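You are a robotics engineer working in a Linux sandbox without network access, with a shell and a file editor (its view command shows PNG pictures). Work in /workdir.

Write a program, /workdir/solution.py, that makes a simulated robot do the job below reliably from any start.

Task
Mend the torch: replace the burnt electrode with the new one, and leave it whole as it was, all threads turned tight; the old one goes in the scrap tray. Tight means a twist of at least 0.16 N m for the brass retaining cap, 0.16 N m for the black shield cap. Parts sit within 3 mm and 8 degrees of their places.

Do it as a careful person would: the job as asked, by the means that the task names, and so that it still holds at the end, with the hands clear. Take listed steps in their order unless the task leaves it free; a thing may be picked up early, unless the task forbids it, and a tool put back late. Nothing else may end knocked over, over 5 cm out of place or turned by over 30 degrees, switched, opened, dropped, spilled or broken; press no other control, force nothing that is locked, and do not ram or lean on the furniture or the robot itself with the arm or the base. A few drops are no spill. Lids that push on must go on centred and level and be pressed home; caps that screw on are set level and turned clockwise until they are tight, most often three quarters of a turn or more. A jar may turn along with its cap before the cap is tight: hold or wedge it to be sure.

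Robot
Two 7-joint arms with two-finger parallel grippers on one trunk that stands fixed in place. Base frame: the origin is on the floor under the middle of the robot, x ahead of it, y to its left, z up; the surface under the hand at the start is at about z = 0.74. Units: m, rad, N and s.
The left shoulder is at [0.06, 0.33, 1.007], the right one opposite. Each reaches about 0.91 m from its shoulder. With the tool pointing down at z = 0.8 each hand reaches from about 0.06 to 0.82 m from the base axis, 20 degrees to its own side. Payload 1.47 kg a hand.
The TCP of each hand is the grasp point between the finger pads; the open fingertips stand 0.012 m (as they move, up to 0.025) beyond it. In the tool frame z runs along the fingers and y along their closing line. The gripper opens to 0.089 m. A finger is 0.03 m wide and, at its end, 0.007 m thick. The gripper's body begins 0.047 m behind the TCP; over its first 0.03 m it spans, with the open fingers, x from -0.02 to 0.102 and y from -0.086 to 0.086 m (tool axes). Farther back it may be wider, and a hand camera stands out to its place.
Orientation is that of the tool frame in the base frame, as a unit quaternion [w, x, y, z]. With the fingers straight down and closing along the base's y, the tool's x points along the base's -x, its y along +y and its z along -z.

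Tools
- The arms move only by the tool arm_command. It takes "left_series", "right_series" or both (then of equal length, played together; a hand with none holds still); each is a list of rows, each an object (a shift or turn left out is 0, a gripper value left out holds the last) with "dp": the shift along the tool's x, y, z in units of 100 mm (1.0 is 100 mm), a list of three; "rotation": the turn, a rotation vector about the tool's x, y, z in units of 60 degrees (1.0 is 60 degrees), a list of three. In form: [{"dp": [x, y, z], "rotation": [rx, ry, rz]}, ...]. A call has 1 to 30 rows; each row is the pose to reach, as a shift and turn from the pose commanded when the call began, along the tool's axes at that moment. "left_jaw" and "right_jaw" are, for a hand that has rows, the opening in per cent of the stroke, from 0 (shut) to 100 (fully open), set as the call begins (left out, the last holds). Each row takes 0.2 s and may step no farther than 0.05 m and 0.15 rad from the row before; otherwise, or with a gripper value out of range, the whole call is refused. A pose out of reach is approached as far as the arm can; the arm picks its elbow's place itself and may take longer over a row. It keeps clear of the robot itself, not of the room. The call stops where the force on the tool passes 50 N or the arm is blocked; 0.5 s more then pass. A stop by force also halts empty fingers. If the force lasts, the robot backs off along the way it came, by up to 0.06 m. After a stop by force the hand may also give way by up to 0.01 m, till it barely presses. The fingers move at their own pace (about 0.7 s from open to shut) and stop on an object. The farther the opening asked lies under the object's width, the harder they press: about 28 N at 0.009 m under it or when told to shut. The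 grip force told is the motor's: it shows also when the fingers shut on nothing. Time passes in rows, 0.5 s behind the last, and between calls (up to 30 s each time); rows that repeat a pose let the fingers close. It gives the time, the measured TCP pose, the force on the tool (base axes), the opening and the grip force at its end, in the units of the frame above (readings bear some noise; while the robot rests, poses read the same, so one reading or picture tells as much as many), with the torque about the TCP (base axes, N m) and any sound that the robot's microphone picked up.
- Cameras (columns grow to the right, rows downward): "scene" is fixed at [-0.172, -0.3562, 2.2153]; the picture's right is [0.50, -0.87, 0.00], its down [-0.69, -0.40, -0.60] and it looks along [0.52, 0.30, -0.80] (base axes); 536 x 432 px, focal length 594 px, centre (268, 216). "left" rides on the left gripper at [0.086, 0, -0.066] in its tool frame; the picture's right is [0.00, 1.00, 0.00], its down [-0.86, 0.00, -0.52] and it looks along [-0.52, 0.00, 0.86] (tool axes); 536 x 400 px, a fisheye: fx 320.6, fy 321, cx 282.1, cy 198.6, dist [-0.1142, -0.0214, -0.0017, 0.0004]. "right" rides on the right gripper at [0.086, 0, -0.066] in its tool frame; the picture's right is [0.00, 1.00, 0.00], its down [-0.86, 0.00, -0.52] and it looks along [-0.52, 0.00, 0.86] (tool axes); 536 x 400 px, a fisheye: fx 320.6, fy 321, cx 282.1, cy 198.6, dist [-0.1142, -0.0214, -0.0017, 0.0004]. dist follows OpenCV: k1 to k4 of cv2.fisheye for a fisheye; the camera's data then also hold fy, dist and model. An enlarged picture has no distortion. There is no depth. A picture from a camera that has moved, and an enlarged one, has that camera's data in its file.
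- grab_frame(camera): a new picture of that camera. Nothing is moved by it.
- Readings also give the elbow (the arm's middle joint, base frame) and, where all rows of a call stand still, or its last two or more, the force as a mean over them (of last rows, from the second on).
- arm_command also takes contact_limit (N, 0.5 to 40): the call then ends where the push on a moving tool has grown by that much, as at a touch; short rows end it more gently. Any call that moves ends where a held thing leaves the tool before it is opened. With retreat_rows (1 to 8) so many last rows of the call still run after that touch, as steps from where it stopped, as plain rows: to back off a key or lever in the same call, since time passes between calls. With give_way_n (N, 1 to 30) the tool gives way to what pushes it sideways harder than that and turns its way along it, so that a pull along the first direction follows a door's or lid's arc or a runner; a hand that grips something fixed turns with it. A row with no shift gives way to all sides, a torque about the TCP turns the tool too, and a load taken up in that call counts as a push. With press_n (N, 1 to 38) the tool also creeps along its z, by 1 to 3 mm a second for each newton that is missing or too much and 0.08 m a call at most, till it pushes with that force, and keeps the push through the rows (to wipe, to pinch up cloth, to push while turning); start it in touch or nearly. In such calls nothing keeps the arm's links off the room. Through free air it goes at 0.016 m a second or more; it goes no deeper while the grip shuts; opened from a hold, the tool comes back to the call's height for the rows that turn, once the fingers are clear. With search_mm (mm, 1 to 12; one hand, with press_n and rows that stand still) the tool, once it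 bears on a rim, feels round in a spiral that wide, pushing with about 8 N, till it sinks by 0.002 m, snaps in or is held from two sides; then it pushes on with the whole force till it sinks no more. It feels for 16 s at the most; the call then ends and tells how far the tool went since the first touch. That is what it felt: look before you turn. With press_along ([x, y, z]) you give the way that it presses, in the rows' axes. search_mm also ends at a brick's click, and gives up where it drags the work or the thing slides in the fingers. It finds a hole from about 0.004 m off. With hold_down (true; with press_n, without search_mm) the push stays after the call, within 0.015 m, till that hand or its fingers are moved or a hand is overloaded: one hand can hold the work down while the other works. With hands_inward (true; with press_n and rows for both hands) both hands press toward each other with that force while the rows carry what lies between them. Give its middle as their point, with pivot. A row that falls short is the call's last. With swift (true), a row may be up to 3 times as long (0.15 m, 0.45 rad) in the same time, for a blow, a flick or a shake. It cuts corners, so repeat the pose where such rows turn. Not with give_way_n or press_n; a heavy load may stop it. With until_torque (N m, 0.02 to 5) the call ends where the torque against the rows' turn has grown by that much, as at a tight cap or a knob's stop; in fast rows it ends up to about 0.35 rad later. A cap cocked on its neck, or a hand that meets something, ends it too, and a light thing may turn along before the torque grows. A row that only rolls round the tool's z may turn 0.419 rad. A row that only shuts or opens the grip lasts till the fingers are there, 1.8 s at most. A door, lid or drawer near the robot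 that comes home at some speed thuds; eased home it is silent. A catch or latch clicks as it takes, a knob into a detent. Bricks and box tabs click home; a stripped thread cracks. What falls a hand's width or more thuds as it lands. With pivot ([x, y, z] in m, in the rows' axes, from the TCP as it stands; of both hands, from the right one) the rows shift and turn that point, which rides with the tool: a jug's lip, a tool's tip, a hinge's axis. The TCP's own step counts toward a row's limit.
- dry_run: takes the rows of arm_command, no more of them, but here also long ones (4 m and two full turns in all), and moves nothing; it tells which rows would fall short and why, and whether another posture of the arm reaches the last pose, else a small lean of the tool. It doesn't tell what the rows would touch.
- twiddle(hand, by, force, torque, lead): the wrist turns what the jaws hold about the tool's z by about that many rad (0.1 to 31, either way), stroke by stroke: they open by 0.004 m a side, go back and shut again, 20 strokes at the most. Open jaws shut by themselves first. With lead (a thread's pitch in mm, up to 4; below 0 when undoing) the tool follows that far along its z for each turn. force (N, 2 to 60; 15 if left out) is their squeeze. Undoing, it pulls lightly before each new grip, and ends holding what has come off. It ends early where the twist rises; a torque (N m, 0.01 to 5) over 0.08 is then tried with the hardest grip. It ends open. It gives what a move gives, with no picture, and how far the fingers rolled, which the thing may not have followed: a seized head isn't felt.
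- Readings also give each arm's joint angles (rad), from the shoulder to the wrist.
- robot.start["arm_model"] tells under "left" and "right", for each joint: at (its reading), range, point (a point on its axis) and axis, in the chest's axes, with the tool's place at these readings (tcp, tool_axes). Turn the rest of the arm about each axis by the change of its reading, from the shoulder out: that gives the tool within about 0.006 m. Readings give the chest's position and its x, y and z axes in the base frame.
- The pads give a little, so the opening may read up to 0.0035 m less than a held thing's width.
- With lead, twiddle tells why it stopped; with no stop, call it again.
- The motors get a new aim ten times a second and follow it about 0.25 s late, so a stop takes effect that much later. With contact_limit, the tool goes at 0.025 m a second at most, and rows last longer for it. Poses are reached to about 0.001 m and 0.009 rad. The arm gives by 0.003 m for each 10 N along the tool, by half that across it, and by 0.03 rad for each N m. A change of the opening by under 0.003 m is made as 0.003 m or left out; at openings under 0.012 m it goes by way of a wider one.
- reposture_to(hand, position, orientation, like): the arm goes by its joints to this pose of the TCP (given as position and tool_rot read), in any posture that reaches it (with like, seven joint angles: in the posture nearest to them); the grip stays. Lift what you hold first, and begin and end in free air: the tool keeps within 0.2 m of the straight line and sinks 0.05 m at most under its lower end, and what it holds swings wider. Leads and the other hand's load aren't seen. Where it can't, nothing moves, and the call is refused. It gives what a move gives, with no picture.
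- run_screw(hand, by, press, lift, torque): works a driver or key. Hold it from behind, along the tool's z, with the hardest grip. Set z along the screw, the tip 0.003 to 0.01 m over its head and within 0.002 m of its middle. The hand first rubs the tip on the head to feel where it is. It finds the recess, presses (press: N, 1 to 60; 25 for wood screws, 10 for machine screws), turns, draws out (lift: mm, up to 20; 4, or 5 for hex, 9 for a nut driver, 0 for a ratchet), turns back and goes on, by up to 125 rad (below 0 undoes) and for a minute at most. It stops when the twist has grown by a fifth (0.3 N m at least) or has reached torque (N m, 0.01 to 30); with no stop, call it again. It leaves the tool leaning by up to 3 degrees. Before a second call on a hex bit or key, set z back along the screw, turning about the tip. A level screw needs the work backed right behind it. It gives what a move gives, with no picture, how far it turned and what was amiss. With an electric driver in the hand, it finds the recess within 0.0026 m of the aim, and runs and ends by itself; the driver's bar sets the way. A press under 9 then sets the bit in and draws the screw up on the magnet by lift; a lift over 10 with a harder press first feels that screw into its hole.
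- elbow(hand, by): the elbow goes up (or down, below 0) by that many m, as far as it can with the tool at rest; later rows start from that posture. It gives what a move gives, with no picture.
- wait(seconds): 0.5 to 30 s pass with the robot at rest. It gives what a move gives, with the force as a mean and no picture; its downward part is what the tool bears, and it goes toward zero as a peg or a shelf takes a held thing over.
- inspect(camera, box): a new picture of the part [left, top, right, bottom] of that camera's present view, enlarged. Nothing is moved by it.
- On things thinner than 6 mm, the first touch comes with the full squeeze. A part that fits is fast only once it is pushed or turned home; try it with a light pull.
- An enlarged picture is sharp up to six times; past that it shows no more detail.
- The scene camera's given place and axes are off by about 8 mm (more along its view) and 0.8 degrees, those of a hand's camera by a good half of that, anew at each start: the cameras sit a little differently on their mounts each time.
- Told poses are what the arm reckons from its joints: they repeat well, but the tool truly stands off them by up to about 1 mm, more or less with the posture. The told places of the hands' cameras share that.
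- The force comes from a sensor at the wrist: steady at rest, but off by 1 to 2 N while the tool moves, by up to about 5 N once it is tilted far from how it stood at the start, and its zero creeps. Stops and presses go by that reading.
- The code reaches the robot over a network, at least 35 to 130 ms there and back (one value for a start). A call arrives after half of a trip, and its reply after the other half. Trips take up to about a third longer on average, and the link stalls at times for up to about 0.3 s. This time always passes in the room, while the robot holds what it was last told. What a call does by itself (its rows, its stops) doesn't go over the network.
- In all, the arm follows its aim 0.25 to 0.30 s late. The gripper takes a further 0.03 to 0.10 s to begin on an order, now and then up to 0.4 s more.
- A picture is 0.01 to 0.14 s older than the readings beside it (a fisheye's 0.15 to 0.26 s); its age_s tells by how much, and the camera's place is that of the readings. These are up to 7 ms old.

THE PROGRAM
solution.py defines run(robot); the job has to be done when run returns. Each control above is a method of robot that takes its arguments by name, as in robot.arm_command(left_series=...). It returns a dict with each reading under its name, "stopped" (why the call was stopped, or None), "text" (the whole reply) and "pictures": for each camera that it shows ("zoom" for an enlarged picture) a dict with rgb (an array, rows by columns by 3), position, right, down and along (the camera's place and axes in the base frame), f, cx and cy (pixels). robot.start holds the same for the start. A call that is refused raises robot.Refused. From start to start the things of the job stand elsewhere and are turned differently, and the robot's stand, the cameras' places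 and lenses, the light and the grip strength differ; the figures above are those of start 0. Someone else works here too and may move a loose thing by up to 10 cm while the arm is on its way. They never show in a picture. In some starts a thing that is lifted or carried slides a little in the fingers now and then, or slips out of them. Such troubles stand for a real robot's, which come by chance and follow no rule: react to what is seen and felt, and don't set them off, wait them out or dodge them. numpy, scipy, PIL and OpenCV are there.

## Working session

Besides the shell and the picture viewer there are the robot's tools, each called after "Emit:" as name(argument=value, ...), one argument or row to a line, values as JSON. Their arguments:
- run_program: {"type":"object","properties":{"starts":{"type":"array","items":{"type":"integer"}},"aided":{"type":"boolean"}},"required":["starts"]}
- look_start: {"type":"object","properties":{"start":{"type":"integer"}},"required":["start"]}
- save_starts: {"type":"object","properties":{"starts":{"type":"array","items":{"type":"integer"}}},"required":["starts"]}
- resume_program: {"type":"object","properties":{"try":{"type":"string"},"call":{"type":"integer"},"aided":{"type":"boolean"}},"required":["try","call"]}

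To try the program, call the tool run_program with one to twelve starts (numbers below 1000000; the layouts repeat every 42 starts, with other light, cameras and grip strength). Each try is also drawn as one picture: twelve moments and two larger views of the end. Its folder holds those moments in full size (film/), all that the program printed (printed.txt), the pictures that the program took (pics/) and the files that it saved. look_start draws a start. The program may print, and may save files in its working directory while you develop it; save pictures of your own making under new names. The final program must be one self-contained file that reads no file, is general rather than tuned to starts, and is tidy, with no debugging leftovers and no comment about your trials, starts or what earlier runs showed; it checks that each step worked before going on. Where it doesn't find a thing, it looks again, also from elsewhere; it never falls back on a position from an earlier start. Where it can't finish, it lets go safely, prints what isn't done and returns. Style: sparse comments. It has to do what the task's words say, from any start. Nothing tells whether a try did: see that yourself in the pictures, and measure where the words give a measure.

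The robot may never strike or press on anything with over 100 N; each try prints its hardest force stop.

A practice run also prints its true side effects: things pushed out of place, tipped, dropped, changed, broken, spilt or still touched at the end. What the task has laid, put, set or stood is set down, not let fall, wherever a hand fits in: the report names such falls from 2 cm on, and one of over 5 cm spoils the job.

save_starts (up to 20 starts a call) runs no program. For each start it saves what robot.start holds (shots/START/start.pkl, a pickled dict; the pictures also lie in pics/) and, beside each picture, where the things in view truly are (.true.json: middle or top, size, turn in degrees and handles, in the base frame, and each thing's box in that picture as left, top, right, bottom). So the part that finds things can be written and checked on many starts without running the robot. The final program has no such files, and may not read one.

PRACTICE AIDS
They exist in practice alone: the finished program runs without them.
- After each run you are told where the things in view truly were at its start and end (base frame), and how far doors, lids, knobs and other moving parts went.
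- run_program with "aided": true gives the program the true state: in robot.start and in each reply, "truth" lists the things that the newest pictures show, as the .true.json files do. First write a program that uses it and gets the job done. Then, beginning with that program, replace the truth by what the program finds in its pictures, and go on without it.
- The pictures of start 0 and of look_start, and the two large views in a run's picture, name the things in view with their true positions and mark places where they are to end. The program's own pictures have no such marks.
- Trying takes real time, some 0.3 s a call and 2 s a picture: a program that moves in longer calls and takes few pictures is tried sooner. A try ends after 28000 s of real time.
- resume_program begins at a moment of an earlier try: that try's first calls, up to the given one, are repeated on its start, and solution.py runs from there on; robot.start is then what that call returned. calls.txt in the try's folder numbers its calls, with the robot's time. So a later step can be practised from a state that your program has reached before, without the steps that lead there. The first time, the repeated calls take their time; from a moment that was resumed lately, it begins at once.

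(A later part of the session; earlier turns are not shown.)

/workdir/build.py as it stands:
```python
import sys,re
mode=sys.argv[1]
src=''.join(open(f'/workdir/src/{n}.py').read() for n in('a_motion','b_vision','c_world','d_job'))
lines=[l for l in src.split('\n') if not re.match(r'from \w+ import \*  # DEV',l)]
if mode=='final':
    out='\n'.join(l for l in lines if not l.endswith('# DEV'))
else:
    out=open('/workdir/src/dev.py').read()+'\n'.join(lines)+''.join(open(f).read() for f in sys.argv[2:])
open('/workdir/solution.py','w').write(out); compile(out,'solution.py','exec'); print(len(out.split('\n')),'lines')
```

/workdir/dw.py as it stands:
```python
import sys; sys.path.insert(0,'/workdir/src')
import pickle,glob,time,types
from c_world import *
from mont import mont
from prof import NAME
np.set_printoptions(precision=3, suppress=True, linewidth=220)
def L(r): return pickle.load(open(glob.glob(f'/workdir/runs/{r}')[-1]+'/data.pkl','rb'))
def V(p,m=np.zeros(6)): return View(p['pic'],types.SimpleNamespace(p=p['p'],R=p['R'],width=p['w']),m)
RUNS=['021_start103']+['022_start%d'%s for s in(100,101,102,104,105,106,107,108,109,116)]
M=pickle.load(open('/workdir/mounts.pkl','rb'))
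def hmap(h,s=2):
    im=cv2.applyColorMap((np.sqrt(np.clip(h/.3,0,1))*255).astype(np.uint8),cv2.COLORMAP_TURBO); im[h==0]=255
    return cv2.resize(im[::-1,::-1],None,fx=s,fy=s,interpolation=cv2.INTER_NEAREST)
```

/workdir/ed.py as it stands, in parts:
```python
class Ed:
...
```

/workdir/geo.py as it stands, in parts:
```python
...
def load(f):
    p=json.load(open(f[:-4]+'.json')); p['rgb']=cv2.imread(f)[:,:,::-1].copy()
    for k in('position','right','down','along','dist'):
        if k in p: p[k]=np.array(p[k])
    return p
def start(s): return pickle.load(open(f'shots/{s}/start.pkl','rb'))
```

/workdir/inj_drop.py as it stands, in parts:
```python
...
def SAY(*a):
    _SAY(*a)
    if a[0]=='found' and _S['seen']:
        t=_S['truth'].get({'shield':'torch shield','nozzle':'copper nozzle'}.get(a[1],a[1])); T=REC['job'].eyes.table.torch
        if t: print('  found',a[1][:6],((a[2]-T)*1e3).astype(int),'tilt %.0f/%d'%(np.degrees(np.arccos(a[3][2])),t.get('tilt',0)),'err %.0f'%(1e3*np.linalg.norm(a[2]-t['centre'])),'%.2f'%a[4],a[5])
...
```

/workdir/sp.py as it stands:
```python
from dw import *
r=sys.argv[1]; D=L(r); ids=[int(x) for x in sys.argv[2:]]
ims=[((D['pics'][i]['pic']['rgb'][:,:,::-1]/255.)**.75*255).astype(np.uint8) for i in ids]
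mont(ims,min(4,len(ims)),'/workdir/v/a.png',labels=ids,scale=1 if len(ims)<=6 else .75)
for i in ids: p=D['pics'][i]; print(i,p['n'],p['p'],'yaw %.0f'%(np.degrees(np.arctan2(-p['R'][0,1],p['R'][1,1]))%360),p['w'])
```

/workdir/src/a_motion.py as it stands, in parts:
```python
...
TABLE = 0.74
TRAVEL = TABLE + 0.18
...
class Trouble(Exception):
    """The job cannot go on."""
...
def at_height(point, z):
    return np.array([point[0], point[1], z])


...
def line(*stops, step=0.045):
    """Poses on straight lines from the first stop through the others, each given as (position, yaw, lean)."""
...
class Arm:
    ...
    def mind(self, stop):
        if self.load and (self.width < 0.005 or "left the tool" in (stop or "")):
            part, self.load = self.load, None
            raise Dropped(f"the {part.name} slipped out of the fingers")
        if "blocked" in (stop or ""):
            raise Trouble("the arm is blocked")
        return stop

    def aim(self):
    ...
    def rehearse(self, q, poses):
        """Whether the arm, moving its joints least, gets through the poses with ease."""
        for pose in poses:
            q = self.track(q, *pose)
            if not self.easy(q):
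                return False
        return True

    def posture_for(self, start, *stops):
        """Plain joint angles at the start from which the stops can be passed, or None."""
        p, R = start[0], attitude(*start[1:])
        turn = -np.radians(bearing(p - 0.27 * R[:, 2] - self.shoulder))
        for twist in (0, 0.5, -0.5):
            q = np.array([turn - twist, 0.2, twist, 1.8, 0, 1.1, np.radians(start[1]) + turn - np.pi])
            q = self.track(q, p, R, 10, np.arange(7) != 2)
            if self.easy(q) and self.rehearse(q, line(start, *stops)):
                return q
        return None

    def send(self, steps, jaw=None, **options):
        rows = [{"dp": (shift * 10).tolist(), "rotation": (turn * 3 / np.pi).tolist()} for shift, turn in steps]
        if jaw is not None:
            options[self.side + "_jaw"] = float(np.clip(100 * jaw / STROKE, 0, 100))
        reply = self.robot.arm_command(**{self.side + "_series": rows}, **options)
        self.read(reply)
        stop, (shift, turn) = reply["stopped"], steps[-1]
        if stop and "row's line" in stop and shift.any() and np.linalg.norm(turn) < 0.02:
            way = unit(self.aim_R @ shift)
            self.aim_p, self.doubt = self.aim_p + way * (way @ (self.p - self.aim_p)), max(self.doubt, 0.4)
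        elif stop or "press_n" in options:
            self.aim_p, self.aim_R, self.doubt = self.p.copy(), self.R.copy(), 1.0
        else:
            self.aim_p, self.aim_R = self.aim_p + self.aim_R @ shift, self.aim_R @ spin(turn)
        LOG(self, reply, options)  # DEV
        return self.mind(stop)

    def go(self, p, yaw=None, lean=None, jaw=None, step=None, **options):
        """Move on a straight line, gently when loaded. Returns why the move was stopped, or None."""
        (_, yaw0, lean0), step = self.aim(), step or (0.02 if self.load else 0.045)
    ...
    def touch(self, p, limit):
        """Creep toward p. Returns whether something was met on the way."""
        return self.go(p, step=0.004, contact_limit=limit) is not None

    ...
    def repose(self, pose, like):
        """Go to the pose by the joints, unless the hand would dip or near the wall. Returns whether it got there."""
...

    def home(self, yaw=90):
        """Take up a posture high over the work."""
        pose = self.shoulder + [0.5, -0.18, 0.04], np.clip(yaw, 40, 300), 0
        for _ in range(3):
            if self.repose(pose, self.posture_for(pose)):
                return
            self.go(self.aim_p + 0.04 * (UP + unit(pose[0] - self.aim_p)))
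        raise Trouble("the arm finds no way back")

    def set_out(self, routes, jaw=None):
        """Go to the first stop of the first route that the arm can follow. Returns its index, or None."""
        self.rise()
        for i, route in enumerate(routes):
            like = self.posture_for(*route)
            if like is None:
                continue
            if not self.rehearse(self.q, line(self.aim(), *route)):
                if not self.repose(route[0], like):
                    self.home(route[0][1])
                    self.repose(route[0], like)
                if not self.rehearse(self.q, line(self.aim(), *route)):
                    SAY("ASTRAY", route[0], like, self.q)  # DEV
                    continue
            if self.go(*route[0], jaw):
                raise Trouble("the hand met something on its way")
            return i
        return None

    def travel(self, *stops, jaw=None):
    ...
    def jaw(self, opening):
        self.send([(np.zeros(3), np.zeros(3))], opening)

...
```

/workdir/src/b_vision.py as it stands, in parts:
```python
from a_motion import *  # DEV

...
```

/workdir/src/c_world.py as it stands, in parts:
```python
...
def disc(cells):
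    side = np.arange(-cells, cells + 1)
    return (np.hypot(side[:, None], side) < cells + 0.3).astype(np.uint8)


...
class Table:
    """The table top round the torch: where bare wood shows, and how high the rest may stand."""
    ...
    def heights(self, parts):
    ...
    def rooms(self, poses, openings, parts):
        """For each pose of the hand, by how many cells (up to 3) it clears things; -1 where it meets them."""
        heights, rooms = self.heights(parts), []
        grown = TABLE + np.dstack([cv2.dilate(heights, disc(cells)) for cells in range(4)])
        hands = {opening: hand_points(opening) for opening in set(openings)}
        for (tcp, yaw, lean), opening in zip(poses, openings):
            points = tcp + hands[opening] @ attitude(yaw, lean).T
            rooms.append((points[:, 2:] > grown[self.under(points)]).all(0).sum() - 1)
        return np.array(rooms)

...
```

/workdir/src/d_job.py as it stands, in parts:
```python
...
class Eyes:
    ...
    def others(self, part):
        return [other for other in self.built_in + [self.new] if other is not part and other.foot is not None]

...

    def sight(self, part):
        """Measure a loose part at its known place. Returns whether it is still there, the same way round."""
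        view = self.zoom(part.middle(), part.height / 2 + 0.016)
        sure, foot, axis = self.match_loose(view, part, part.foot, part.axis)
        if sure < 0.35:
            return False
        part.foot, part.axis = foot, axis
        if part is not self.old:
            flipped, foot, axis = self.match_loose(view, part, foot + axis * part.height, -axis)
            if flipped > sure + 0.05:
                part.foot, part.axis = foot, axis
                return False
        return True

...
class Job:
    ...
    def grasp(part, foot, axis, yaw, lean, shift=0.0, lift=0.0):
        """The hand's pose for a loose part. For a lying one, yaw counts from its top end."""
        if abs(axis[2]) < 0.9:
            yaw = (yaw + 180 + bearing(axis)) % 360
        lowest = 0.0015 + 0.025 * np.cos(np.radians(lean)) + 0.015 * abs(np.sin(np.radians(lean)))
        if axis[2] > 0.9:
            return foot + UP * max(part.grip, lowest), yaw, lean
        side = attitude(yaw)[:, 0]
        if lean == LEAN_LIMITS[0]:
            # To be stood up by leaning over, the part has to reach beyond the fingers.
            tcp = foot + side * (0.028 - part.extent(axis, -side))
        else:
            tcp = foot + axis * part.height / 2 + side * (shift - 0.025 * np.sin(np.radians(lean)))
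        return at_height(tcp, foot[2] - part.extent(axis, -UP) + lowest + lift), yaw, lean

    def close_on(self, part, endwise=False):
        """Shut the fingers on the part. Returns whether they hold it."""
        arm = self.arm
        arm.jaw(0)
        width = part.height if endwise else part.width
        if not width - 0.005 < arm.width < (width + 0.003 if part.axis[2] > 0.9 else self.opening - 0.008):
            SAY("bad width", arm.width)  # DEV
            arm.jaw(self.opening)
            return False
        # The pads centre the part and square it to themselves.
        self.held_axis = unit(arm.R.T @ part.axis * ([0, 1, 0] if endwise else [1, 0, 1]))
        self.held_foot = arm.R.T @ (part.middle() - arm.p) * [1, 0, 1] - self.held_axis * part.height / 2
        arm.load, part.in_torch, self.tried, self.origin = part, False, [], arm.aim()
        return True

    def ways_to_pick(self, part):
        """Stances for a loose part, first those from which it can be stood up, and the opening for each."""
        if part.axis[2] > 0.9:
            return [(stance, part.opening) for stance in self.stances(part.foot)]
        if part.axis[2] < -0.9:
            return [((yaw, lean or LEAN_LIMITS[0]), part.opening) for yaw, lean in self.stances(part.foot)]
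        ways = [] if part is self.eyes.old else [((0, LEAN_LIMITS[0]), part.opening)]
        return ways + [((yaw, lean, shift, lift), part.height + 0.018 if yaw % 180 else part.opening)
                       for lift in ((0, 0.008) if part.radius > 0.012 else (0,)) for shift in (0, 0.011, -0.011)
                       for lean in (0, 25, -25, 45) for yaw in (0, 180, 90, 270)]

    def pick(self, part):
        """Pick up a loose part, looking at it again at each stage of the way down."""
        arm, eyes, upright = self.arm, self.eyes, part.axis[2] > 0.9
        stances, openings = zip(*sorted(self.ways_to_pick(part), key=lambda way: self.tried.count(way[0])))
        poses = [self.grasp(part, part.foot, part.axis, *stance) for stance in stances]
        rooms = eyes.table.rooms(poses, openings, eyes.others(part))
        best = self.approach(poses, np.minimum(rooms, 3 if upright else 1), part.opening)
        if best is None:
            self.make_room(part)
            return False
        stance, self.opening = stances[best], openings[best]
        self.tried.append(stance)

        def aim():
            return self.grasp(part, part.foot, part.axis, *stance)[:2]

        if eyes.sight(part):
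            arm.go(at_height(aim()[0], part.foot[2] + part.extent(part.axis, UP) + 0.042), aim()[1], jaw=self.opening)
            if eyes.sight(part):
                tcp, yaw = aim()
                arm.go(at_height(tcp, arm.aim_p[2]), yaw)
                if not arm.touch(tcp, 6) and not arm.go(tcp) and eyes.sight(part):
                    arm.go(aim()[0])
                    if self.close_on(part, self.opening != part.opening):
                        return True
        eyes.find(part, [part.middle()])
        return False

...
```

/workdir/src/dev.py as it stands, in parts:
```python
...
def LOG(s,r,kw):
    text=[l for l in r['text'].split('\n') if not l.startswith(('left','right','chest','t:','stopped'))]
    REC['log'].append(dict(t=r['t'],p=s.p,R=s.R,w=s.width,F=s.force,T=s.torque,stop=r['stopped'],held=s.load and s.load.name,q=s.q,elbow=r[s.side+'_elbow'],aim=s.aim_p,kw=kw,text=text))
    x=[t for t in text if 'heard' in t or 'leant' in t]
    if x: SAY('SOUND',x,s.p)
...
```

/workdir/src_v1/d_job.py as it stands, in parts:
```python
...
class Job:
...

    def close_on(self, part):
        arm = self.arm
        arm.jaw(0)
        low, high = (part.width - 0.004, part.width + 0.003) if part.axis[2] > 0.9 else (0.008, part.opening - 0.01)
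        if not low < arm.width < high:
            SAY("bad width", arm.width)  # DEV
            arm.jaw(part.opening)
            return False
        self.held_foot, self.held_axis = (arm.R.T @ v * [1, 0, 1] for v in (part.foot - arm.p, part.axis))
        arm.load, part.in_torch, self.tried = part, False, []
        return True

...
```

View /workdir/v/a.png

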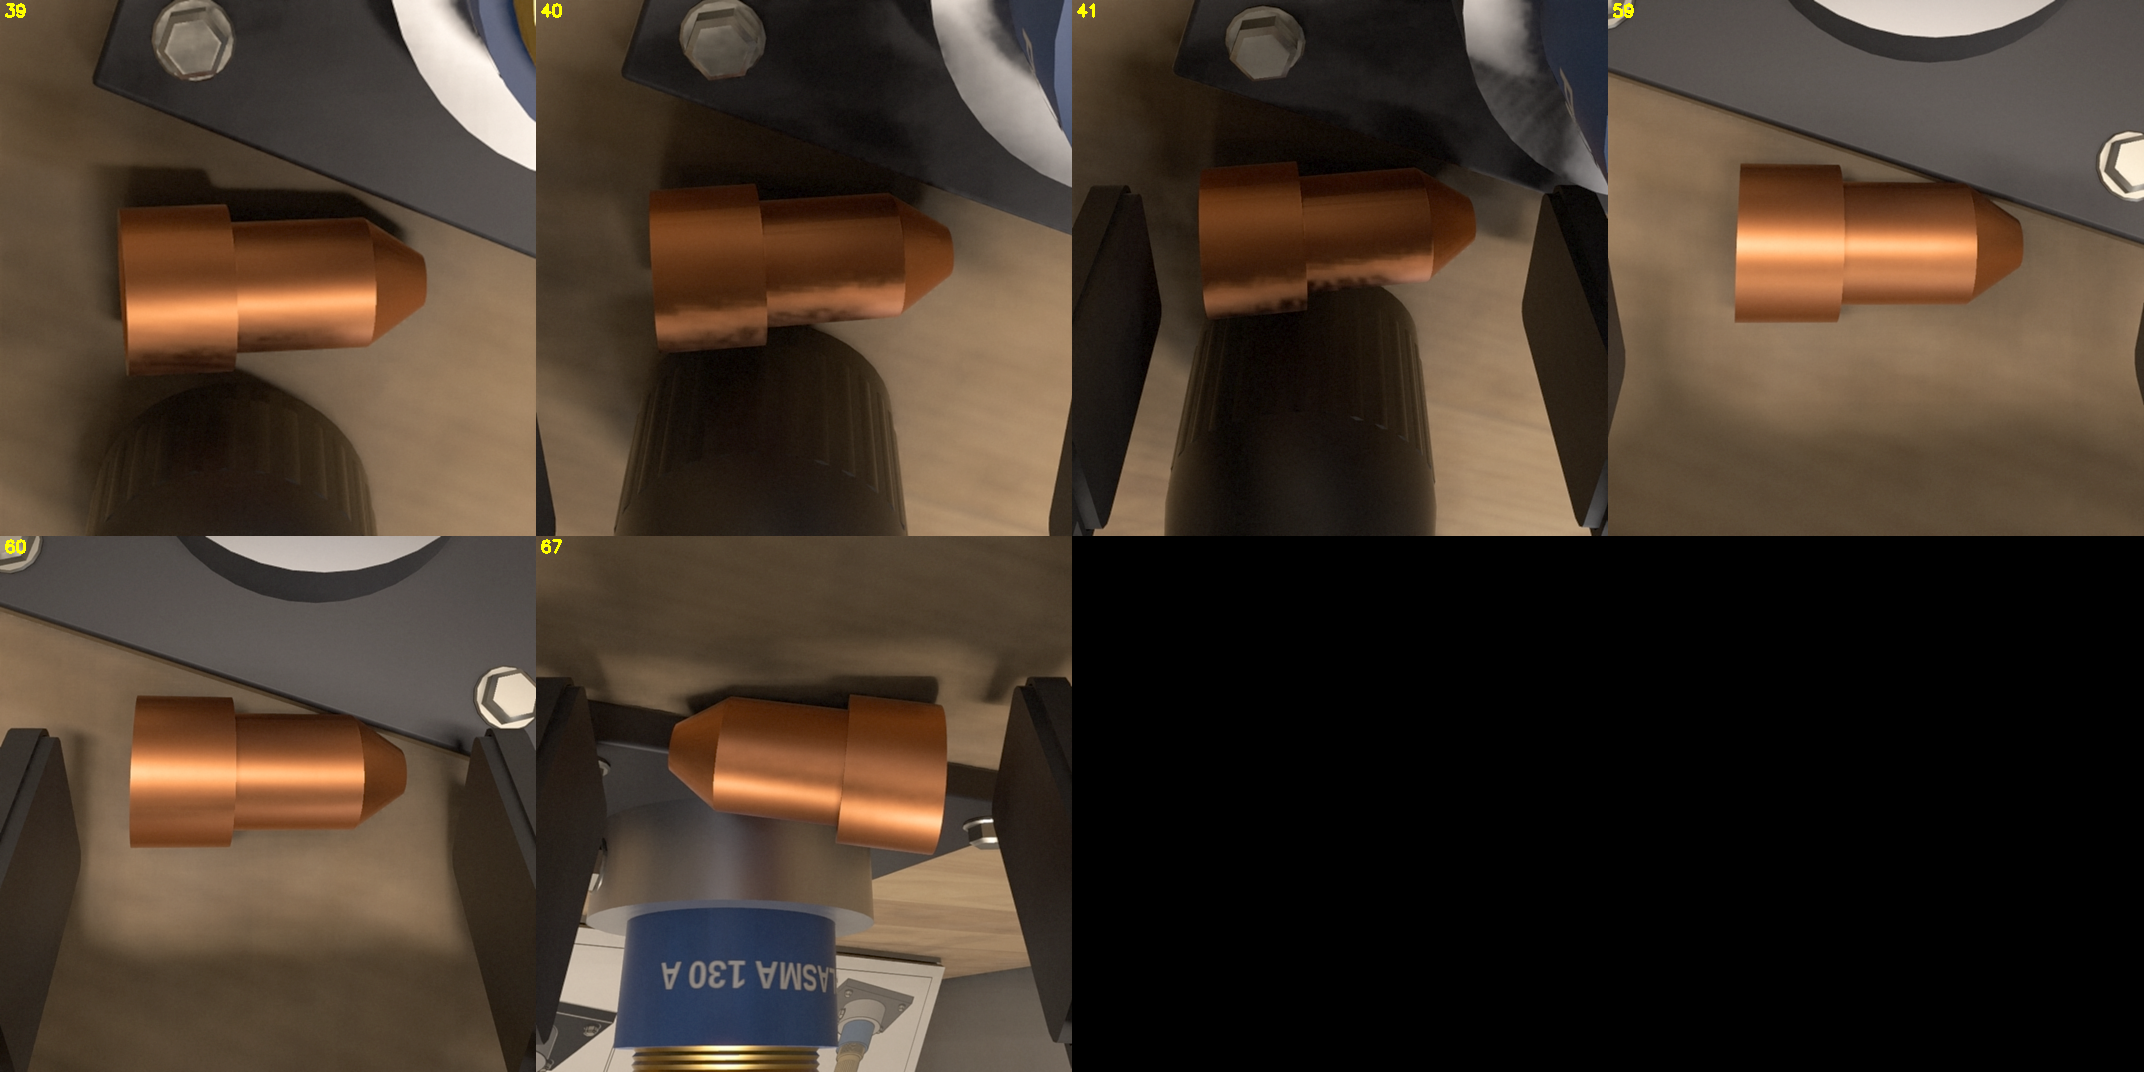

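```bash
cd /workdir && python sp.py 029_start60 48 49 50 53
```

```text
48 185 [0.43  0.267 0.92 ] yaw 120 0.0265
49 186 [0.429 0.268 0.796] yaw 120 0.0265
50 189 [0.43  0.267 0.77 ] yaw 120 0.0265
53 193 [0.425 0.126 0.98 ] yaw 270 0.0
```

View /workdir/v/a.png

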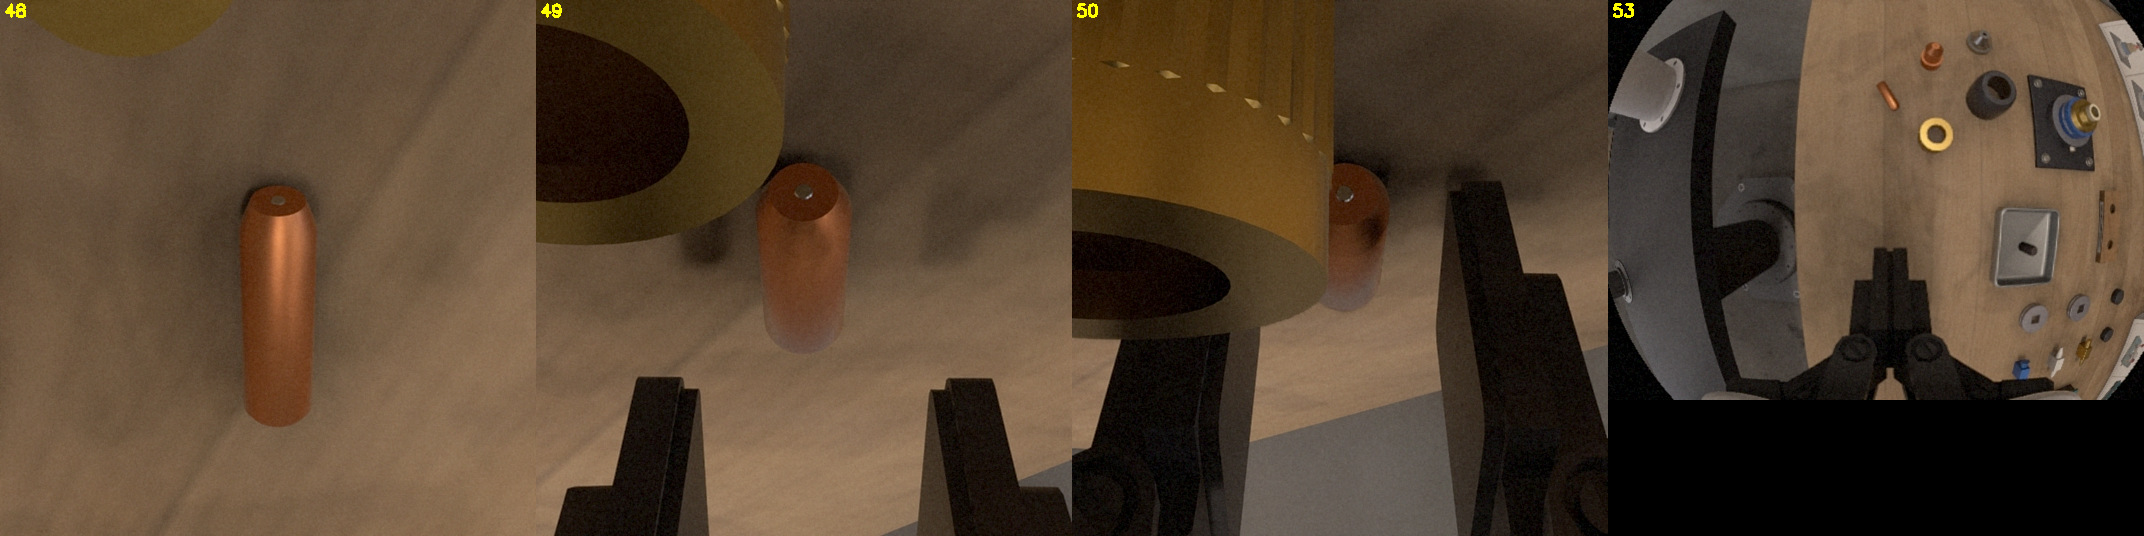

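```bash
cd /workdir && cat ed.py && python - <<'EOF'
from ed import Ed
a=Ed('a_motion')
a('''        if "blocked" in (stop or ""):
            raise Trouble("the arm is blocked")
        return stop
''','''        return stop
''')
a('''        LOG(self, reply, options)  # DEV
        return self.mind(stop)
''','''        LOG(self, reply, options)  # DEV
        if "blocked" in (self.mind(stop) or ""):
            raise Trouble("the arm is blocked")
        return stop
''')
a('''    def home(self, yaw=90):
        """Take up a posture high over the work."""
        pose = self.shoulder + [0.5, -0.18, 0.04], np.clip(yaw, 40, 300), 0
        for _ in range(3):
            if self.repose(pose, self.posture_for(pose)):
                return
''','''    def home(self, yaw=90):
        """Take up a plain posture high over the work."""
        for _ in range(3):
            pose = self.shoulder + [0.5, -0.18, 0.04], np.clip(self.aim()[1], 30, 330), 0
            if self.repose(pose, self.posture_for(pose)) and not self.go(pose[0], yaw):
                return
''')
a('''            if not self.rehearse(self.q, line(self.aim(), *route)):
                if not self.repose(route[0], like):
                    self.home(route[0][1])
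                    self.repose(route[0], like)
                if not self.rehearse(self.q, line(self.aim(), *route)):
                    SAY("ASTRAY", route[0], like, self.q)  # DEV
                    continue
            if self.go(*route[0], jaw):
                raise Trouble("the hand met something on its way")
            return i
        return None
''','''            if not self.leads(route):
                self.home(route[0][1])
            if not self.leads(route):
                self.repose(route[0], like)
            if self.leads(route):
                if self.go(*route[0], jaw):
                    raise Trouble("the hand met something on its way")
                return i
            SAY("ASTRAY", route[0], like, self.q)  # DEV
        return None
''')
a('''    def posture_for(self''','''    def leads(self, route):
        return self.rehearse(self.q, line(self.aim(), *route))

    def posture_for(self''')
c=Ed('c_world')
c('''        grown = TABLE + np.dstack([cv2.dilate(heights, disc(cells)) for cells in range(4)])
''','''        heights[heights == 0] = -0.002
        grown = TABLE + np.dstack([cv2.dilate(heights, disc(cells)) for cells in range(4)])
''')
d=Ed('d_job')
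d('''    def sight(self, part):
        """Measure a loose part at its known place. Returns whether it is still there, the same way round."""
''','''    def sight(self, part, both_ways=True):
        """Measure a loose part at its known place. Returns whether it is still there, the same way round."""
''')
d('''        if part is not self.old:
            flipped''','''        if both_ways and part is not self.old:
            flipped''')
d('''side * (shift - 0.025 * np.sin(np.radians(lean)))''','''side * (shift * part.height - 0.01 * np.sin(np.radians(lean)))''')
d('''    def close_on(self, part, endwise=False):
        """Shut the fingers on the part. Returns whether they hold it."""
        arm = self.arm
        arm.jaw(0)
        width = part.height if endwise else part.width
        if not width - 0.005 < arm.width < (width + 0.003 if part.axis[2] > 0.9 else self.opening - 0.008):
''','''    def close_on(self, part):
        """Shut the fingers on the part. Returns whether they hold it."""
        arm, endwise = self.arm, abs(part.axis @ self.arm.R[:, 1]) > 0.7
        arm.jaw(0)
        widths = [part.height] if endwise else [part.width] if part.axis[2] > 0.9 else [1.7 * part.radius, 2 * part.radius]
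        if not min(widths) - 0.005 < arm.width < max(widths) + 0.004:
''')
d('''        return ways + [((yaw, lean, shift, lift), part.height + 0.018 if yaw % 180 else part.opening)
                       for lift in ((0, 0.008) if part.radius > 0.012 else (0,)) for shift in (0, 0.011, -0.011)
                       for lean in (0, 25, -25, 45) for yaw in (0, 180, 90, 270)]
''','''        leans, lifts = (0, 25, -25, 45), (0, 0.008) if part.radius > 0.012 else (0,)
        across = [(lean, shift) for shift in (0, 0.3, -0.3) for lean in leans] + [(0, 0.55), (0, -0.55)]
        endwise = [(lean, 0) for lean in leans] + [(0, 0.3), (0, -0.3)]
        for side, holds, opening in ((0, across, part.opening), (0, across, part.opening - 0.008),
                                     (90, endwise, part.height + 0.012)):
            ways += [((side + yaw, *hold, lift), opening) for lift in lifts for hold in holds for yaw in (0, 180)]
        return ways
''')
d('''                if not arm.touch(tcp, 6) and not arm.go(tcp) and eyes.sight(part):
                    arm.go(aim()[0])
                    if self.close_on(part, self.opening != part.opening):
''','''                if not arm.touch(tcp, 6) and not arm.go(tcp):
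                    eyes.sight(part, both_ways=False)
                    arm.go(aim()[0])
                    if self.close_on(part):
''')
EOF
cat > tight.py <<'EOF'
from dw import *
import d_job,a_motion
for m in (d_job,a_motion): m.SAY=lambda *a:0
st=pickle.load(open('shots/0/start.pkl','rb'))
def job_for(r):
    D=L(r); job=d_job.Job(types.SimpleNamespace(start=st)); t=Table.__new__(Table); t.__dict__.update(D['table']); job.eyes.table=t; job.arm.wall=t.wall
    job.eyes.body.foot=t.torch; return job
if __name__=='__main__':
  for r,mid,ax in (('029_start42',[0.5857,0.0883,0.7456],[-0.7806,0.6247,0]),('029_start44',[.683,.139,.746],None)):
    job=job_for(r); p=job.eyes.old
    if ax is None: print([l for l in L(r)['say'] if 'found burnt' in l]); ax=[np.cos(np.radians(-35)),np.sin(np.radians(-35)),0]
    p.axis=np.array(ax); p.foot=np.array(mid)-p.axis*.018
    st_,op=zip(*job.ways_to_pick(p)); poses=[job.grasp(p,p.foot,p.axis,*s) for s in st_]
    rooms=job.eyes.table.rooms(poses,op,job.eyes.others(p))
    print(r,[(s,round(o,3),int(x),job.arm.posture_for((at_height(q[0],TRAVEL),*q[1:]),q) is not None) for s,o,x,q in zip(st_,op,rooms,poses) if x>=0])
EOF
python tight.py
```

```text
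class Ed:
    def __init__(s,n): s.f=f'/workdir/src/{n}.py'; s.s=open(s.f).read()
    def __call__(s,a,b):
        assert s.s.count(a)==1,(s.s.count(a),a); s.s=s.s.replace(a,b); open(s.f,'w').write(s.s)
029_start42 [((0, 0, 0.55, 0), np.float64(0.019), 0, True), ((180, 0, -0.55, 0), np.float64(0.019), 0, True)]
['[c189 p47] found burnt electrode [0.6829 0.1381 0.746 ] [ 0.8186 -0.5744  0.0025] 0.756 2']
029_start44 []
```

```bash
cd /workdir && python build.py dev inj_drop.py
```

```text
1249 lines
```

Emit:
run_program(
  starts=[42,55,60,49,50,51,52,57],
  aided=true,
)

```text
start 42: the program ran to its end; ended at 500 s after 287 calls; force stops 0; side effects: plasma spent was dropped, not set down; picture: runs/030_start42/film.png
truly, at the start (base frame, m): new electrode middle [0.69, -0.012, 0.758], turned -116.0 degrees; torch shield middle [0.65, 0.16, 0.85], turned -90.0 degrees; black shield cap middle [0.65, 0.16, 0.82], turned -90.0 degrees; plasma scrap top [0.608, 0.027, 0.744], turned -74.0 degrees; blue wire guide middle [0.605, -0.174, 0.755], turned -90.0 degrees; drive roll middle [0.61, -0.088, 0.747], turned -90.0 degrees
truly, at the end (base frame, m): new electrode middle [0.69, -0.012, 0.758], turned -116.0 degrees; copper nozzle middle [0.474, 0.128, 0.763], turned -86.0 degrees; torch shield middle [0.538, 0.256, 0.755], turned -89.0 degrees; brass retaining cap middle [0.474, 0.223, 0.755], turned 45.0 degrees; black shield cap middle [0.538, 0.176, 0.767], turned 45.0 degrees; burnt electrode middle [0.616, 0.061, 0.762], turned -138.0 degrees; plasma scrap top [0.608, 0.027, 0.744], turned -74.0 degrees; drive roll middle [0.61, -0.088, 0.747], turned -90.0 degrees; blue wire guide middle [0.605, -0.174, 0.755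], turned -90.0 degrees; scrap tray middle [0.608, 0.027, 0.752], turned -74.0 degrees; white wire guide middle [0.665, -0.17, 0.755], turned -90.0 degrees; drive roll middle [0.69, -0.088, 0.747], turned -90.0 degrees; brass wire guide middle [0.725, -0.173, 0.755], turned -90.0 degrees; black roll knob middle [0.785, -0.09, 0.749], turned -90.0 degrees; black roll knob middle [0.785, -0.16, 0.749], turned -90.0 degrees
Looking for it again: the black shield cap slipped out of the fingers.
DROP shield [  0   0 135]
Looking for it again: x.
DROP brass  [  0   0 157]
Looking for it again: x.
DROP burnt  [-32 -95 180]
Looking for it again: x.
  found burnt  [-34 -99  22] tilt 0/0 err 1 0.76 8
Stopped: the hand cannot get at the burnt electrode. Not done: scrap the burnt electrode, fit the new electrode, fit the nozzle, fit the brass retaining cap, fit the shield, fit the black shield cap.
t 499.9 calls 208 pics 75 reposes 9

start 55: the program ran to its end; ended at 946 s after 579 calls; force stops 0; side effects: none; picture: runs/030_start55/film.png
truly, at the start (base frame, m): new electrode middle [0.647, 0.121, 0.758], turned -178.0 degrees; torch shield middle [0.55, 0.16, 0.85], turned -90.0 degrees; black shield cap middle [0.55, 0.16, 0.82], turned -90.0 degrees; plasma scrap top [0.553, 0.018, 0.744], turned -66.0 degrees; drive roll middle [0.51, -0.088, 0.747], turned -90.0 degrees; blue wire guide middle [0.505, -0.174, 0.755], turned -90.0 degrees; white wire guide middle [0.565, -0.17, 0.755], turned -90.0 degrees; scrap tray middle [0.553, 0.018, 0.752], turned -66.0 degrees; drive roll middle [0.59, -0.088, 0.747], turned -90.0 degrees; brass wire guide middle [0.625, -0.172, 0.755], turned -90.0 degrees; black roll knob middle [0.685, -0.09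, 0.749], turned -90.0 degrees; black roll knob middle [0.685, -0.16, 0.749], turned -90.0 degrees
truly, at the end (base frame, m): new electrode middle [0.375, 0.208, 0.758], turned -144.0 degrees; copper nozzle middle [0.438, 0.096, 0.763], turned -89.0 degrees; torch shield middle [0.438, 0.256, 0.755], turned -89.0 degrees; brass retaining cap middle [0.358, 0.099, 0.757], turned -90.0 degrees; black shield cap middle [0.431, 0.18, 0.767], turned 32.0 degrees; burnt electrode middle [0.553, 0.02, 0.762], turned -122.0 degrees; plasma scrap top [0.553, 0.018, 0.744], turned -66.0 degrees; pressure arm middle [0.518, -0.582, 0.752], turned -90.0 degrees; scrap tray middle [0.553, 0.018, 0.752], turned -66.0 degrees; pressure arm middle [0.613, -0.582, 0.752], turned -90.0 degrees; drive roll middle [0.51, -0.088, 0.747], turned -90.0 degrees; drive roll middle [0.59, -0.088, 0.747], turned -90.0 degrees; blue wire guide middle [0.505, -0.174, 0.755], turned -90.0 degrees
DROP black  [  0   0 171]
Looking for it again: x.
DROP brass  [-39  -7 179]
Looking for it again: x.
  found brass  [ -77 -231   16] tilt 90/90 err 1 0.73 1
DROP nozzle [  0   0 170]
Looking for it again: x.
DROP new el [ 84 -33 180]
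Looking for it again: x.
  found new el [67 -4  5] tilt 92/90 err 1 0.52 9
Stopped: the new electrode could not be put in its place. Not done: fit the new electrode, fit the nozzle, fit the brass retaining cap, fit the shield, fit the black shield cap.
t 945.5 calls 430 pics 145 reposes 16

start 60: the program ran to its end; ended at 619 s after 370 calls; force stops 0; side effects: none; picture: runs/030_start60/film.png
truly, at the start (base frame, m): new electrode middle [0.664, 0.149, 0.758], turned 70.0 degrees; torch shield middle [0.65, 0.26, 0.85], turned -90.0 degrees; black shield cap middle [0.65, 0.26, 0.82], turned -90.0 degrees; plasma scrap top [0.583, 0.109, 0.744], turned 87.0 degrees; blue wire guide middle [0.605, -0.074, 0.755], turned -90.0 degrees; drive roll middle [0.61, 0.012, 0.747], turned -90.0 degrees; scrap tray middle [0.583, 0.109, 0.752], turned 87.0 degrees; white wire guide middle [0.665, -0.07, 0.755], turned -90.0 degrees; drive roll middle [0.69, 0.012, 0.747], turned -90.0 degrees; brass wire guide middle [0.725, -0.073, 0.755], turned -90.0 degrees; black roll knob middle [0.785, 0.01, 0.749], turned -90.0 degrees; black roll knob middle [0.785, -0.06, 0.749], turned -90.0 degrees
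truly, at the end (base frame, m): new electrode middle [0.65, 0.26, 0.832], turned 70.0 degrees; copper nozzle middle [0.65, 0.26, 0.837], turned -91.0 degrees; torch shield middle [0.651, 0.26, 0.85], turned -86.0 degrees; brass retaining cap middle [0.65, 0.26, 0.819], turned 106.0 degrees; black shield cap middle [0.65, 0.26, 0.82], turned 50.0 degrees; burnt electrode middle [0.581, 0.107, 0.75], turned 90.0 degrees; plasma scrap top [0.583, 0.109, 0.744], turned 87.0 degrees; scrap tray middle [0.583, 0.109, 0.752], turned 87.0 degrees; drive roll middle [0.61, 0.012, 0.747], turned -90.0 degrees; drive roll middle [0.69, 0.012, 0.747], turned -90.0 degrees; pressure arm middle [0.618, -0.482, 0.752], turned -90.0 degrees; blue wire guide middle [0.605, -0.074, 0.755], turned -90.0 degrees; white wire guide middle [0.665, -0.07, 0.755], turned -90.0 degrees; black roll knob middle [0.785, 0.01, 0.749], turned -90.0 degrees; brass wire guide middle [0.725, -0.073, 0.755], turned -90.0 degrees; pressure arm middle [0.713, -0.482, 0.752], turned -90.0 degrees
DROP black  [  0   0 157]
Looking for it again: x.
DROP nozzle [  0   0 172]
Looking for it again: x.
DROP burnt  [  0   0 134]
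Looking for it again: x.
  found burnt  [ 88 -21   6] tilt 90/90 err 1 0.75 1
The brass retaining cap is turned to 0.30 N m.
The black shield cap is turned to 0.29 N m.
The torch is mended.
t 619.3 calls 299 pics 68 reposes 4

start 49: the program ran to its end; ended at 624 s after 382 calls; force stops 0; side effects: plasma spent was dropped, not set down; picture: runs/030_start49/film.png
truly, at the start (base frame, m): new electrode middle [0.841, 0.157, 0.758], turned -135.0 degrees; torch shield middle [0.7, 0.26, 0.85], turned -90.0 degrees; black shield cap middle [0.7, 0.26, 0.82], turned -90.0 degrees; plasma scrap top [0.597, 0.119, 0.744], turned -81.0 degrees; blue wire guide middle [0.655, -0.074, 0.755], turned -90.0 degrees; drive roll middle [0.66, 0.012, 0.747], turned -90.0 degrees; scrap tray middle [0.597, 0.119, 0.752], turned -81.0 degrees; white wire guide middle [0.715, -0.07, 0.755], turned -90.0 degrees
truly, at the end (base frame, m): new electrode middle [0.588, 0.138, 0.75], turned -176.0 degrees; copper nozzle middle [0.524, 0.324, 0.763], turned -88.0 degrees; torch shield middle [0.588, 0.356, 0.755], turned -90.0 degrees; brass retaining cap middle [0.524, 0.228, 0.755], turned 102.0 degrees; black shield cap middle [0.588, 0.277, 0.767], turned 101.0 degrees; burnt electrode middle [0.601, 0.118, 0.75], turned -2.0 degrees; plasma scrap top [0.597, 0.119, 0.744], turned -81.0 degrees; scrap tray middle [0.597, 0.119, 0.752], turned -81.0 degrees; drive roll middle [0.66, 0.012, 0.747], turned -90.0 degrees; blue wire guide middle [0.655, -0.074, 0.755], turned -90.0 degrees; white wire guide middle [0.715, -0.07, 0.755], turned -90.0 degrees; drive roll middle [0.74, 0.012, 0.747], turned -90.0 degrees; brass wire guide middle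 [0.775, -0.073, 0.755], turned -90.0 degrees; black roll knob middle [0.835, 0.01, 0.749], turned -90.0 degrees; black roll knob middle [0.835, -0.06, 0.749], turned -90.0 degrees; pressure arm middle [0.668, -0.482, 0.752], turned -90.0 degrees
DROP nozzle [  0   0 147]
Looking for it again: x.
DROP burnt  [-104 -144  159]
Looking for it again: x.
  found burnt  [ -86 -153    9] tilt 91/90 err 0 0.72 9
DROP new el [-127  -92  271]
Looking for it again: x.
  found new el [-112 -122    9] tilt 90/90 err 1 0.64 10
Stopped: the hand cannot get at the new electrode. Not done: fit the new electrode, fit the nozzle, fit the brass retaining cap, fit the shield, fit the black shield cap.
t 624.1 calls 247 pics 132 reposes 14

start 50: the program ran to its end; ended at 589 s after 335 calls; force stops 0; side effects: none; picture: runs/030_start50/film.png
truly, at the start (base frame, m): new electrode middle [0.694, -0.059, 0.758], turned -88.0 degrees; torch shield middle [0.6, 0.21, 0.85], turned -90.0 degrees; black shield cap middle [0.6, 0.21, 0.82], turned -90.0 degrees; plasma scrap top [0.714, 0.224, 0.744], turned -88.0 degrees; blue wire guide middle [0.555, -0.124, 0.755], turned -90.0 degrees; drive roll middle [0.56, -0.038, 0.747], turned -90.0 degrees; white wire guide middle [0.615, -0.12, 0.755], turned -90.0 degrees; drive roll middle [0.64, -0.038, 0.747], turned -90.0 degrees; scrap tray middle [0.714, 0.224, 0.752], turned -88.0 degrees
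truly, at the end (base frame, m): new electrode middle [0.694, -0.059, 0.758], turned -88.0 degrees; copper nozzle middle [0.476, 0.145, 0.752], turned -161.0 degrees; torch shield middle [0.488, 0.306, 0.755], turned -90.0 degrees; brass retaining cap middle [0.424, 0.274, 0.755], turned 103.0 degrees; black shield cap middle [0.488, 0.225, 0.767], turned 101.0 degrees; burnt electrode middle [0.6, 0.21, 0.832], turned -90.0 degrees; plasma scrap top [0.714, 0.224, 0.744], turned -88.0 degrees; scrap tray middle [0.714, 0.224, 0.752], turned -88.0 degrees; drive roll middle [0.56, -0.038, 0.747], turned -90.0 degrees; drive roll middle [0.64, -0.038, 0.747], turned -90.0 degrees; leaflet middle [0.904, 0.2, 0.873], turned -85.0 degrees; black roll knob middle [0.735, -0.04, 0.749], turned -90.0 degrees; white wire guide middle [0.615, -0.12, 0.755], turned -90.0 degrees; blue wire guide middle [0.555, -0.124, 0.755], turned -90.0 degrees; brass wire guide middle [0.675, -0.123, 0.755], turned -90.0 degrees; black roll knob middle [0.735, -0.11, 0.749], turned -90.0 degrees
DROP shield [  0   0 144]
Looking for it again: x.
DROP nozzle [-175  -32  153]
Looking for it again: x.
  found nozzle [-223  -30   11] tilt 97/97 err 0 0.71 1
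Looking for it again: the nozzle slipped out of the fingers.
  found nozzle [-208  -16   11] tilt 97/97 err 1 0.70 1
Stopped: the nozzle was not found. Not done: take off the nozzle, scrap the burnt electrode, fit the new electrode, fit the nozzle, fit the brass retaining cap, fit the shield, fit the black shield cap.
t 589.0 calls 219 pics 113 reposes 12

start 51: the program ran to its end; ended at 783 s after 471 calls; force stops 0; side effects: none; picture: runs/030_start51/film.png
truly, at the start (base frame, m): new electrode middle [0.709, 0.139, 0.758], turned 120.0 degrees; torch shield middle [0.7, 0.21, 0.85], turned -90.0 degrees; black shield cap middle [0.7, 0.21, 0.82], turned -90.0 degrees; plasma scrap top [0.581, 0.171, 0.744], turned -85.0 degrees; drive roll middle [0.66, -0.038, 0.747], turned -90.0 degrees; blue wire guide middle [0.655, -0.124, 0.755], turned -90.0 degrees; scrap tray middle [0.581, 0.171, 0.752], turned -85.0 degrees; white wire guide middle [0.715, -0.12, 0.755], turned -90.0 degrees; drive roll middle [0.74, -0.038, 0.747], turned -90.0 degrees
truly, at the end (base frame, m): copper nozzle middle [0.7, 0.21, 0.837], turned -74.0 degrees; torch shield middle [0.702, 0.286, 0.753], turned -63.0 degrees; brass retaining cap middle [0.7, 0.21, 0.819], turned 109.0 degrees; black shield cap middle [0.572, 0.273, 0.767], turned 101.0 degrees; burnt electrode middle [0.585, 0.17, 0.762], turned -89.0 degrees; plasma scrap top [0.581, 0.171, 0.744], turned -85.0 degrees; scrap tray middle [0.581, 0.171, 0.752], turned -85.0 degrees; drive roll middle [0.74, -0.038, 0.747], turned -90.0 degrees; drive roll middle [0.66, -0.038, 0.747], turned -90.0 degrees; black roll knob middle [0.835, -0.04, 0.749], turned -90.0 degrees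; leaflet middle [1.036, 0.261, 0.873], turned -87.0 degrees; white wire guide middle [0.715, -0.12, 0.755], turned -90.0 degrees; blue wire guide middle [0.655, -0.124, 0.755], turned -90.0 degrees; brass wire guide middle [0.775, -0.123, 0.755], turned -90.0 degrees; black roll knob middle [0.835, -0.11, 0.749], turned -90.0 degrees; pressure arm middle [0.668, -0.532, 0.752], turned -90.0 degrees
DROP brass  [-223   17  105]
Looking for it again: x.
  found brass  [-227   14   15] tilt 0/0 err 1 0.88 1
DROP nozzle [  0   0 156]
Looking for it again: x.
DROP burnt  [  0   0 121]
Looking for it again: x.
  found nozzle [-162  167   23] tilt 0/0 err 1 0.88 2
The brass retaining cap is turned to 0.30 N m.
DROP shield [-16  25 179]
Looking for it again: x.
  found shield [-215  317   13] tilt 109/108 err 324 0.53 21
Stopped: the hand cannot get at the shield. Not done: fit the shield, fit the black shield cap.
t 782.8 calls 314 pics 153 reposes 9

start 52: the program ran to its end; ended at 824 s after 526 calls; force stops 0; side effects: plasma spent was dropped, not set down; picture: runs/030_start52/film.png
truly, at the start (base frame, m): new electrode middle [0.739, -0.005, 0.758], turned -32.0 degrees; torch shield middle [0.55, 0.16, 0.85], turned -90.0 degrees; black shield cap middle [0.55, 0.16, 0.82], turned -90.0 degrees; plasma scrap top [0.523, 0.008, 0.744], turned -173.0 degrees; drive roll middle [0.51, -0.088, 0.747], turned -90.0 degrees; scrap tray middle [0.523, 0.008, 0.752], turned -173.0 degrees; blue wire guide middle [0.505, -0.174, 0.755], turned -90.0 degrees; white wire guide middle [0.565, -0.17, 0.755], turned -90.0 degrees; drive roll middle [0.59, -0.088, 0.747], turned -90.0 degrees; brass wire guide middle [0.625, -0.173, 0.755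], turned -90.0 degrees; black roll knob middle [0.685, -0.09, 0.749], turned -90.0 degrees; black roll knob middle [0.685, -0.16, 0.749], turned -90.0 degrees
truly, at the end (base frame, m): new electrode middle [0.739, -0.005, 0.758], turned -32.0 degrees; copper nozzle middle [0.439, 0.096, 0.763], turned -100.0 degrees; brass retaining cap middle [0.374, 0.128, 0.755], turned 103.0 degrees; black shield cap middle [0.439, 0.176, 0.767], turned 103.0 degrees; burnt electrode middle [0.502, 0.065, 0.746], turned 74.0 degrees; plasma scrap top [0.523, 0.007, 0.744], turned -173.0 degrees; scrap tray middle [0.523, 0.007, 0.752], turned -173.0 degrees; drive roll middle [0.51, -0.088, 0.747], turned -90.0 degrees; drive roll middle [0.59, -0.088, 0.747], turned -90.0 degrees; pressure arm middle [0.518, -0.582, 0.752], turned -90.0 degrees; white wire guide middle [0.565, -0.17, 0.755], turned -90.0 degrees; black roll knob middle [0.685, -0.09, 0.749], turned -90.0 degrees; brass wire guide middle [0.625, -0.173, 0.755], turned -90.0 degrees; pressure arm middle [0.613, -0.582, 0.752], turned -90.0 degrees; black roll knob middle [0.685, -0.16, 0.749], turned -90.0 degrees
DROP shield [  0   0 150]
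Looking for it again: x.
DROP burnt  [ -5 -26 179]
Looking for it again: x.
  found burnt  [-47 -95   5] tilt 92/90 err 1 0.65 1
DROP nozzle [-112  -63  141]
Looking for it again: x.
  found nozzle [-111  -63   23] tilt 0/0 err 2 0.69 1
Stopped: the burnt electrode could not be put in its place. Not done: scrap the burnt electrode, fit the new electrode, fit the nozzle, fit the brass retaining cap, fit the shield, fit the black shield cap.
t 823.9 calls 381 pics 142 reposes 11

start 57: the program ran to its end; ended at 354 s after 206 calls; force stops 0; side effects: none; picture: runs/030_start57/film.png
truly, at the start (base frame, m): new electrode middle [0.668, 0.053, 0.758], turned -64.0 degrees; torch shield middle [0.55, 0.16, 0.85], turned -90.0 degrees; black shield cap middle [0.55, 0.16, 0.82], turned -90.0 degrees; plasma scrap top [0.684, 0.137, 0.744], turned 29.0 degrees; drive roll middle [0.51, -0.088, 0.747], turned -90.0 degrees; blue wire guide middle [0.505, -0.174, 0.755], turned -90.0 degrees; white wire guide middle [0.565, -0.17, 0.755], turned -90.0 degrees; drive roll middle [0.59, -0.088, 0.747], turned -90.0 degrees
truly, at the end (base frame, m): new electrode middle [0.668, 0.053, 0.758], turned -64.0 degrees; copper nozzle middle [0.422, 0.256, 0.763], turned -90.0 degrees; torch shield middle [0.438, 0.096, 0.755], turned -90.0 degrees; brass retaining cap middle [0.374, 0.128, 0.755], turned 118.0 degrees; black shield cap middle [0.438, 0.176, 0.767], turned 102.0 degrees; burnt electrode middle [0.682, 0.136, 0.762], turned -75.0 degrees; plasma scrap top [0.684, 0.137, 0.744], turned 29.0 degrees; scrap tray middle [0.684, 0.137, 0.752], turned 29.0 degrees; leaflet middle [0.902, 0.08, 0.873], turned -90.0 degrees;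 black roll knob middle [0.685, -0.09, 0.749], turned -90.0 degrees; drive roll middle [0.59, -0.088, 0.747], turned -90.0 degrees; drive roll middle [0.51, -0.088, 0.747], turned -90.0 degrees; black roll knob middle [0.685, -0.16, 0.749], turned -90.0 degrees; brass wire guide middle [0.625, -0.173, 0.755], turned -90.0 degrees; white wire guide middle [0.565, -0.17, 0.755], turned -90.0 degrees; blue wire guide middle [0.505, -0.174, 0.755], turned -90.0 degrees
DROP brass  [-143  -25  179]
Looking for it again: x.
  found brass  [-150  -24   15] tilt 0/0 err 1 0.90 1
DROP nozzle [  0   0 133]
Looking for it again: x.
Stopped: the hand cannot get at the new electrode. Not done: fit the new electrode, fit the nozzle, fit the brass retaining cap, fit the shield, fit the black shield cap.
t 353.8 calls 163 pics 41 reposes 5
```

```bash
cd /workdir && grep -v "  match" runs/030_start57/say.txt | tail -8 | cut -c1-210; cat > hm.py <<'EOF'
from tight import *
ims=[]
for r in sys.argv[1:]:
    job=job_for(r); h=job.eyes.table.heights([job.eyes.body]); ims.append(hmap(h[25:-25,25:-25],3))
cv2.imwrite('v/a.png',np.hstack(ims))
EOF
python hm.py 030_start57 030_start52 030_start55
```

```text
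[c146 p34] choose 3 150 ((array([0.4221, 0.2558, 0.7846]), 90, 0), np.int64(3))
[c148 p35] gap nozzle -1.597e-05 [0.5 0.1 0.4]
[c150 p36] HANDLE burnt electrode scrap True
[c157 p37] choose 0 55 ((array([0.6819, 0.1365, 0.7832]), 105, 0), np.int64(3))
[c159 p38] gap burnt electrode -0.0001125 [ 0.3 -0.6  0.5]
[c162 p40] tray [0.6861 0.1359 0.74  ] [0.682  0.1361 0.744 ]
[c162 p40] HANDLE new electrode fit_on False
[c162 p40] choose None 0 False
```

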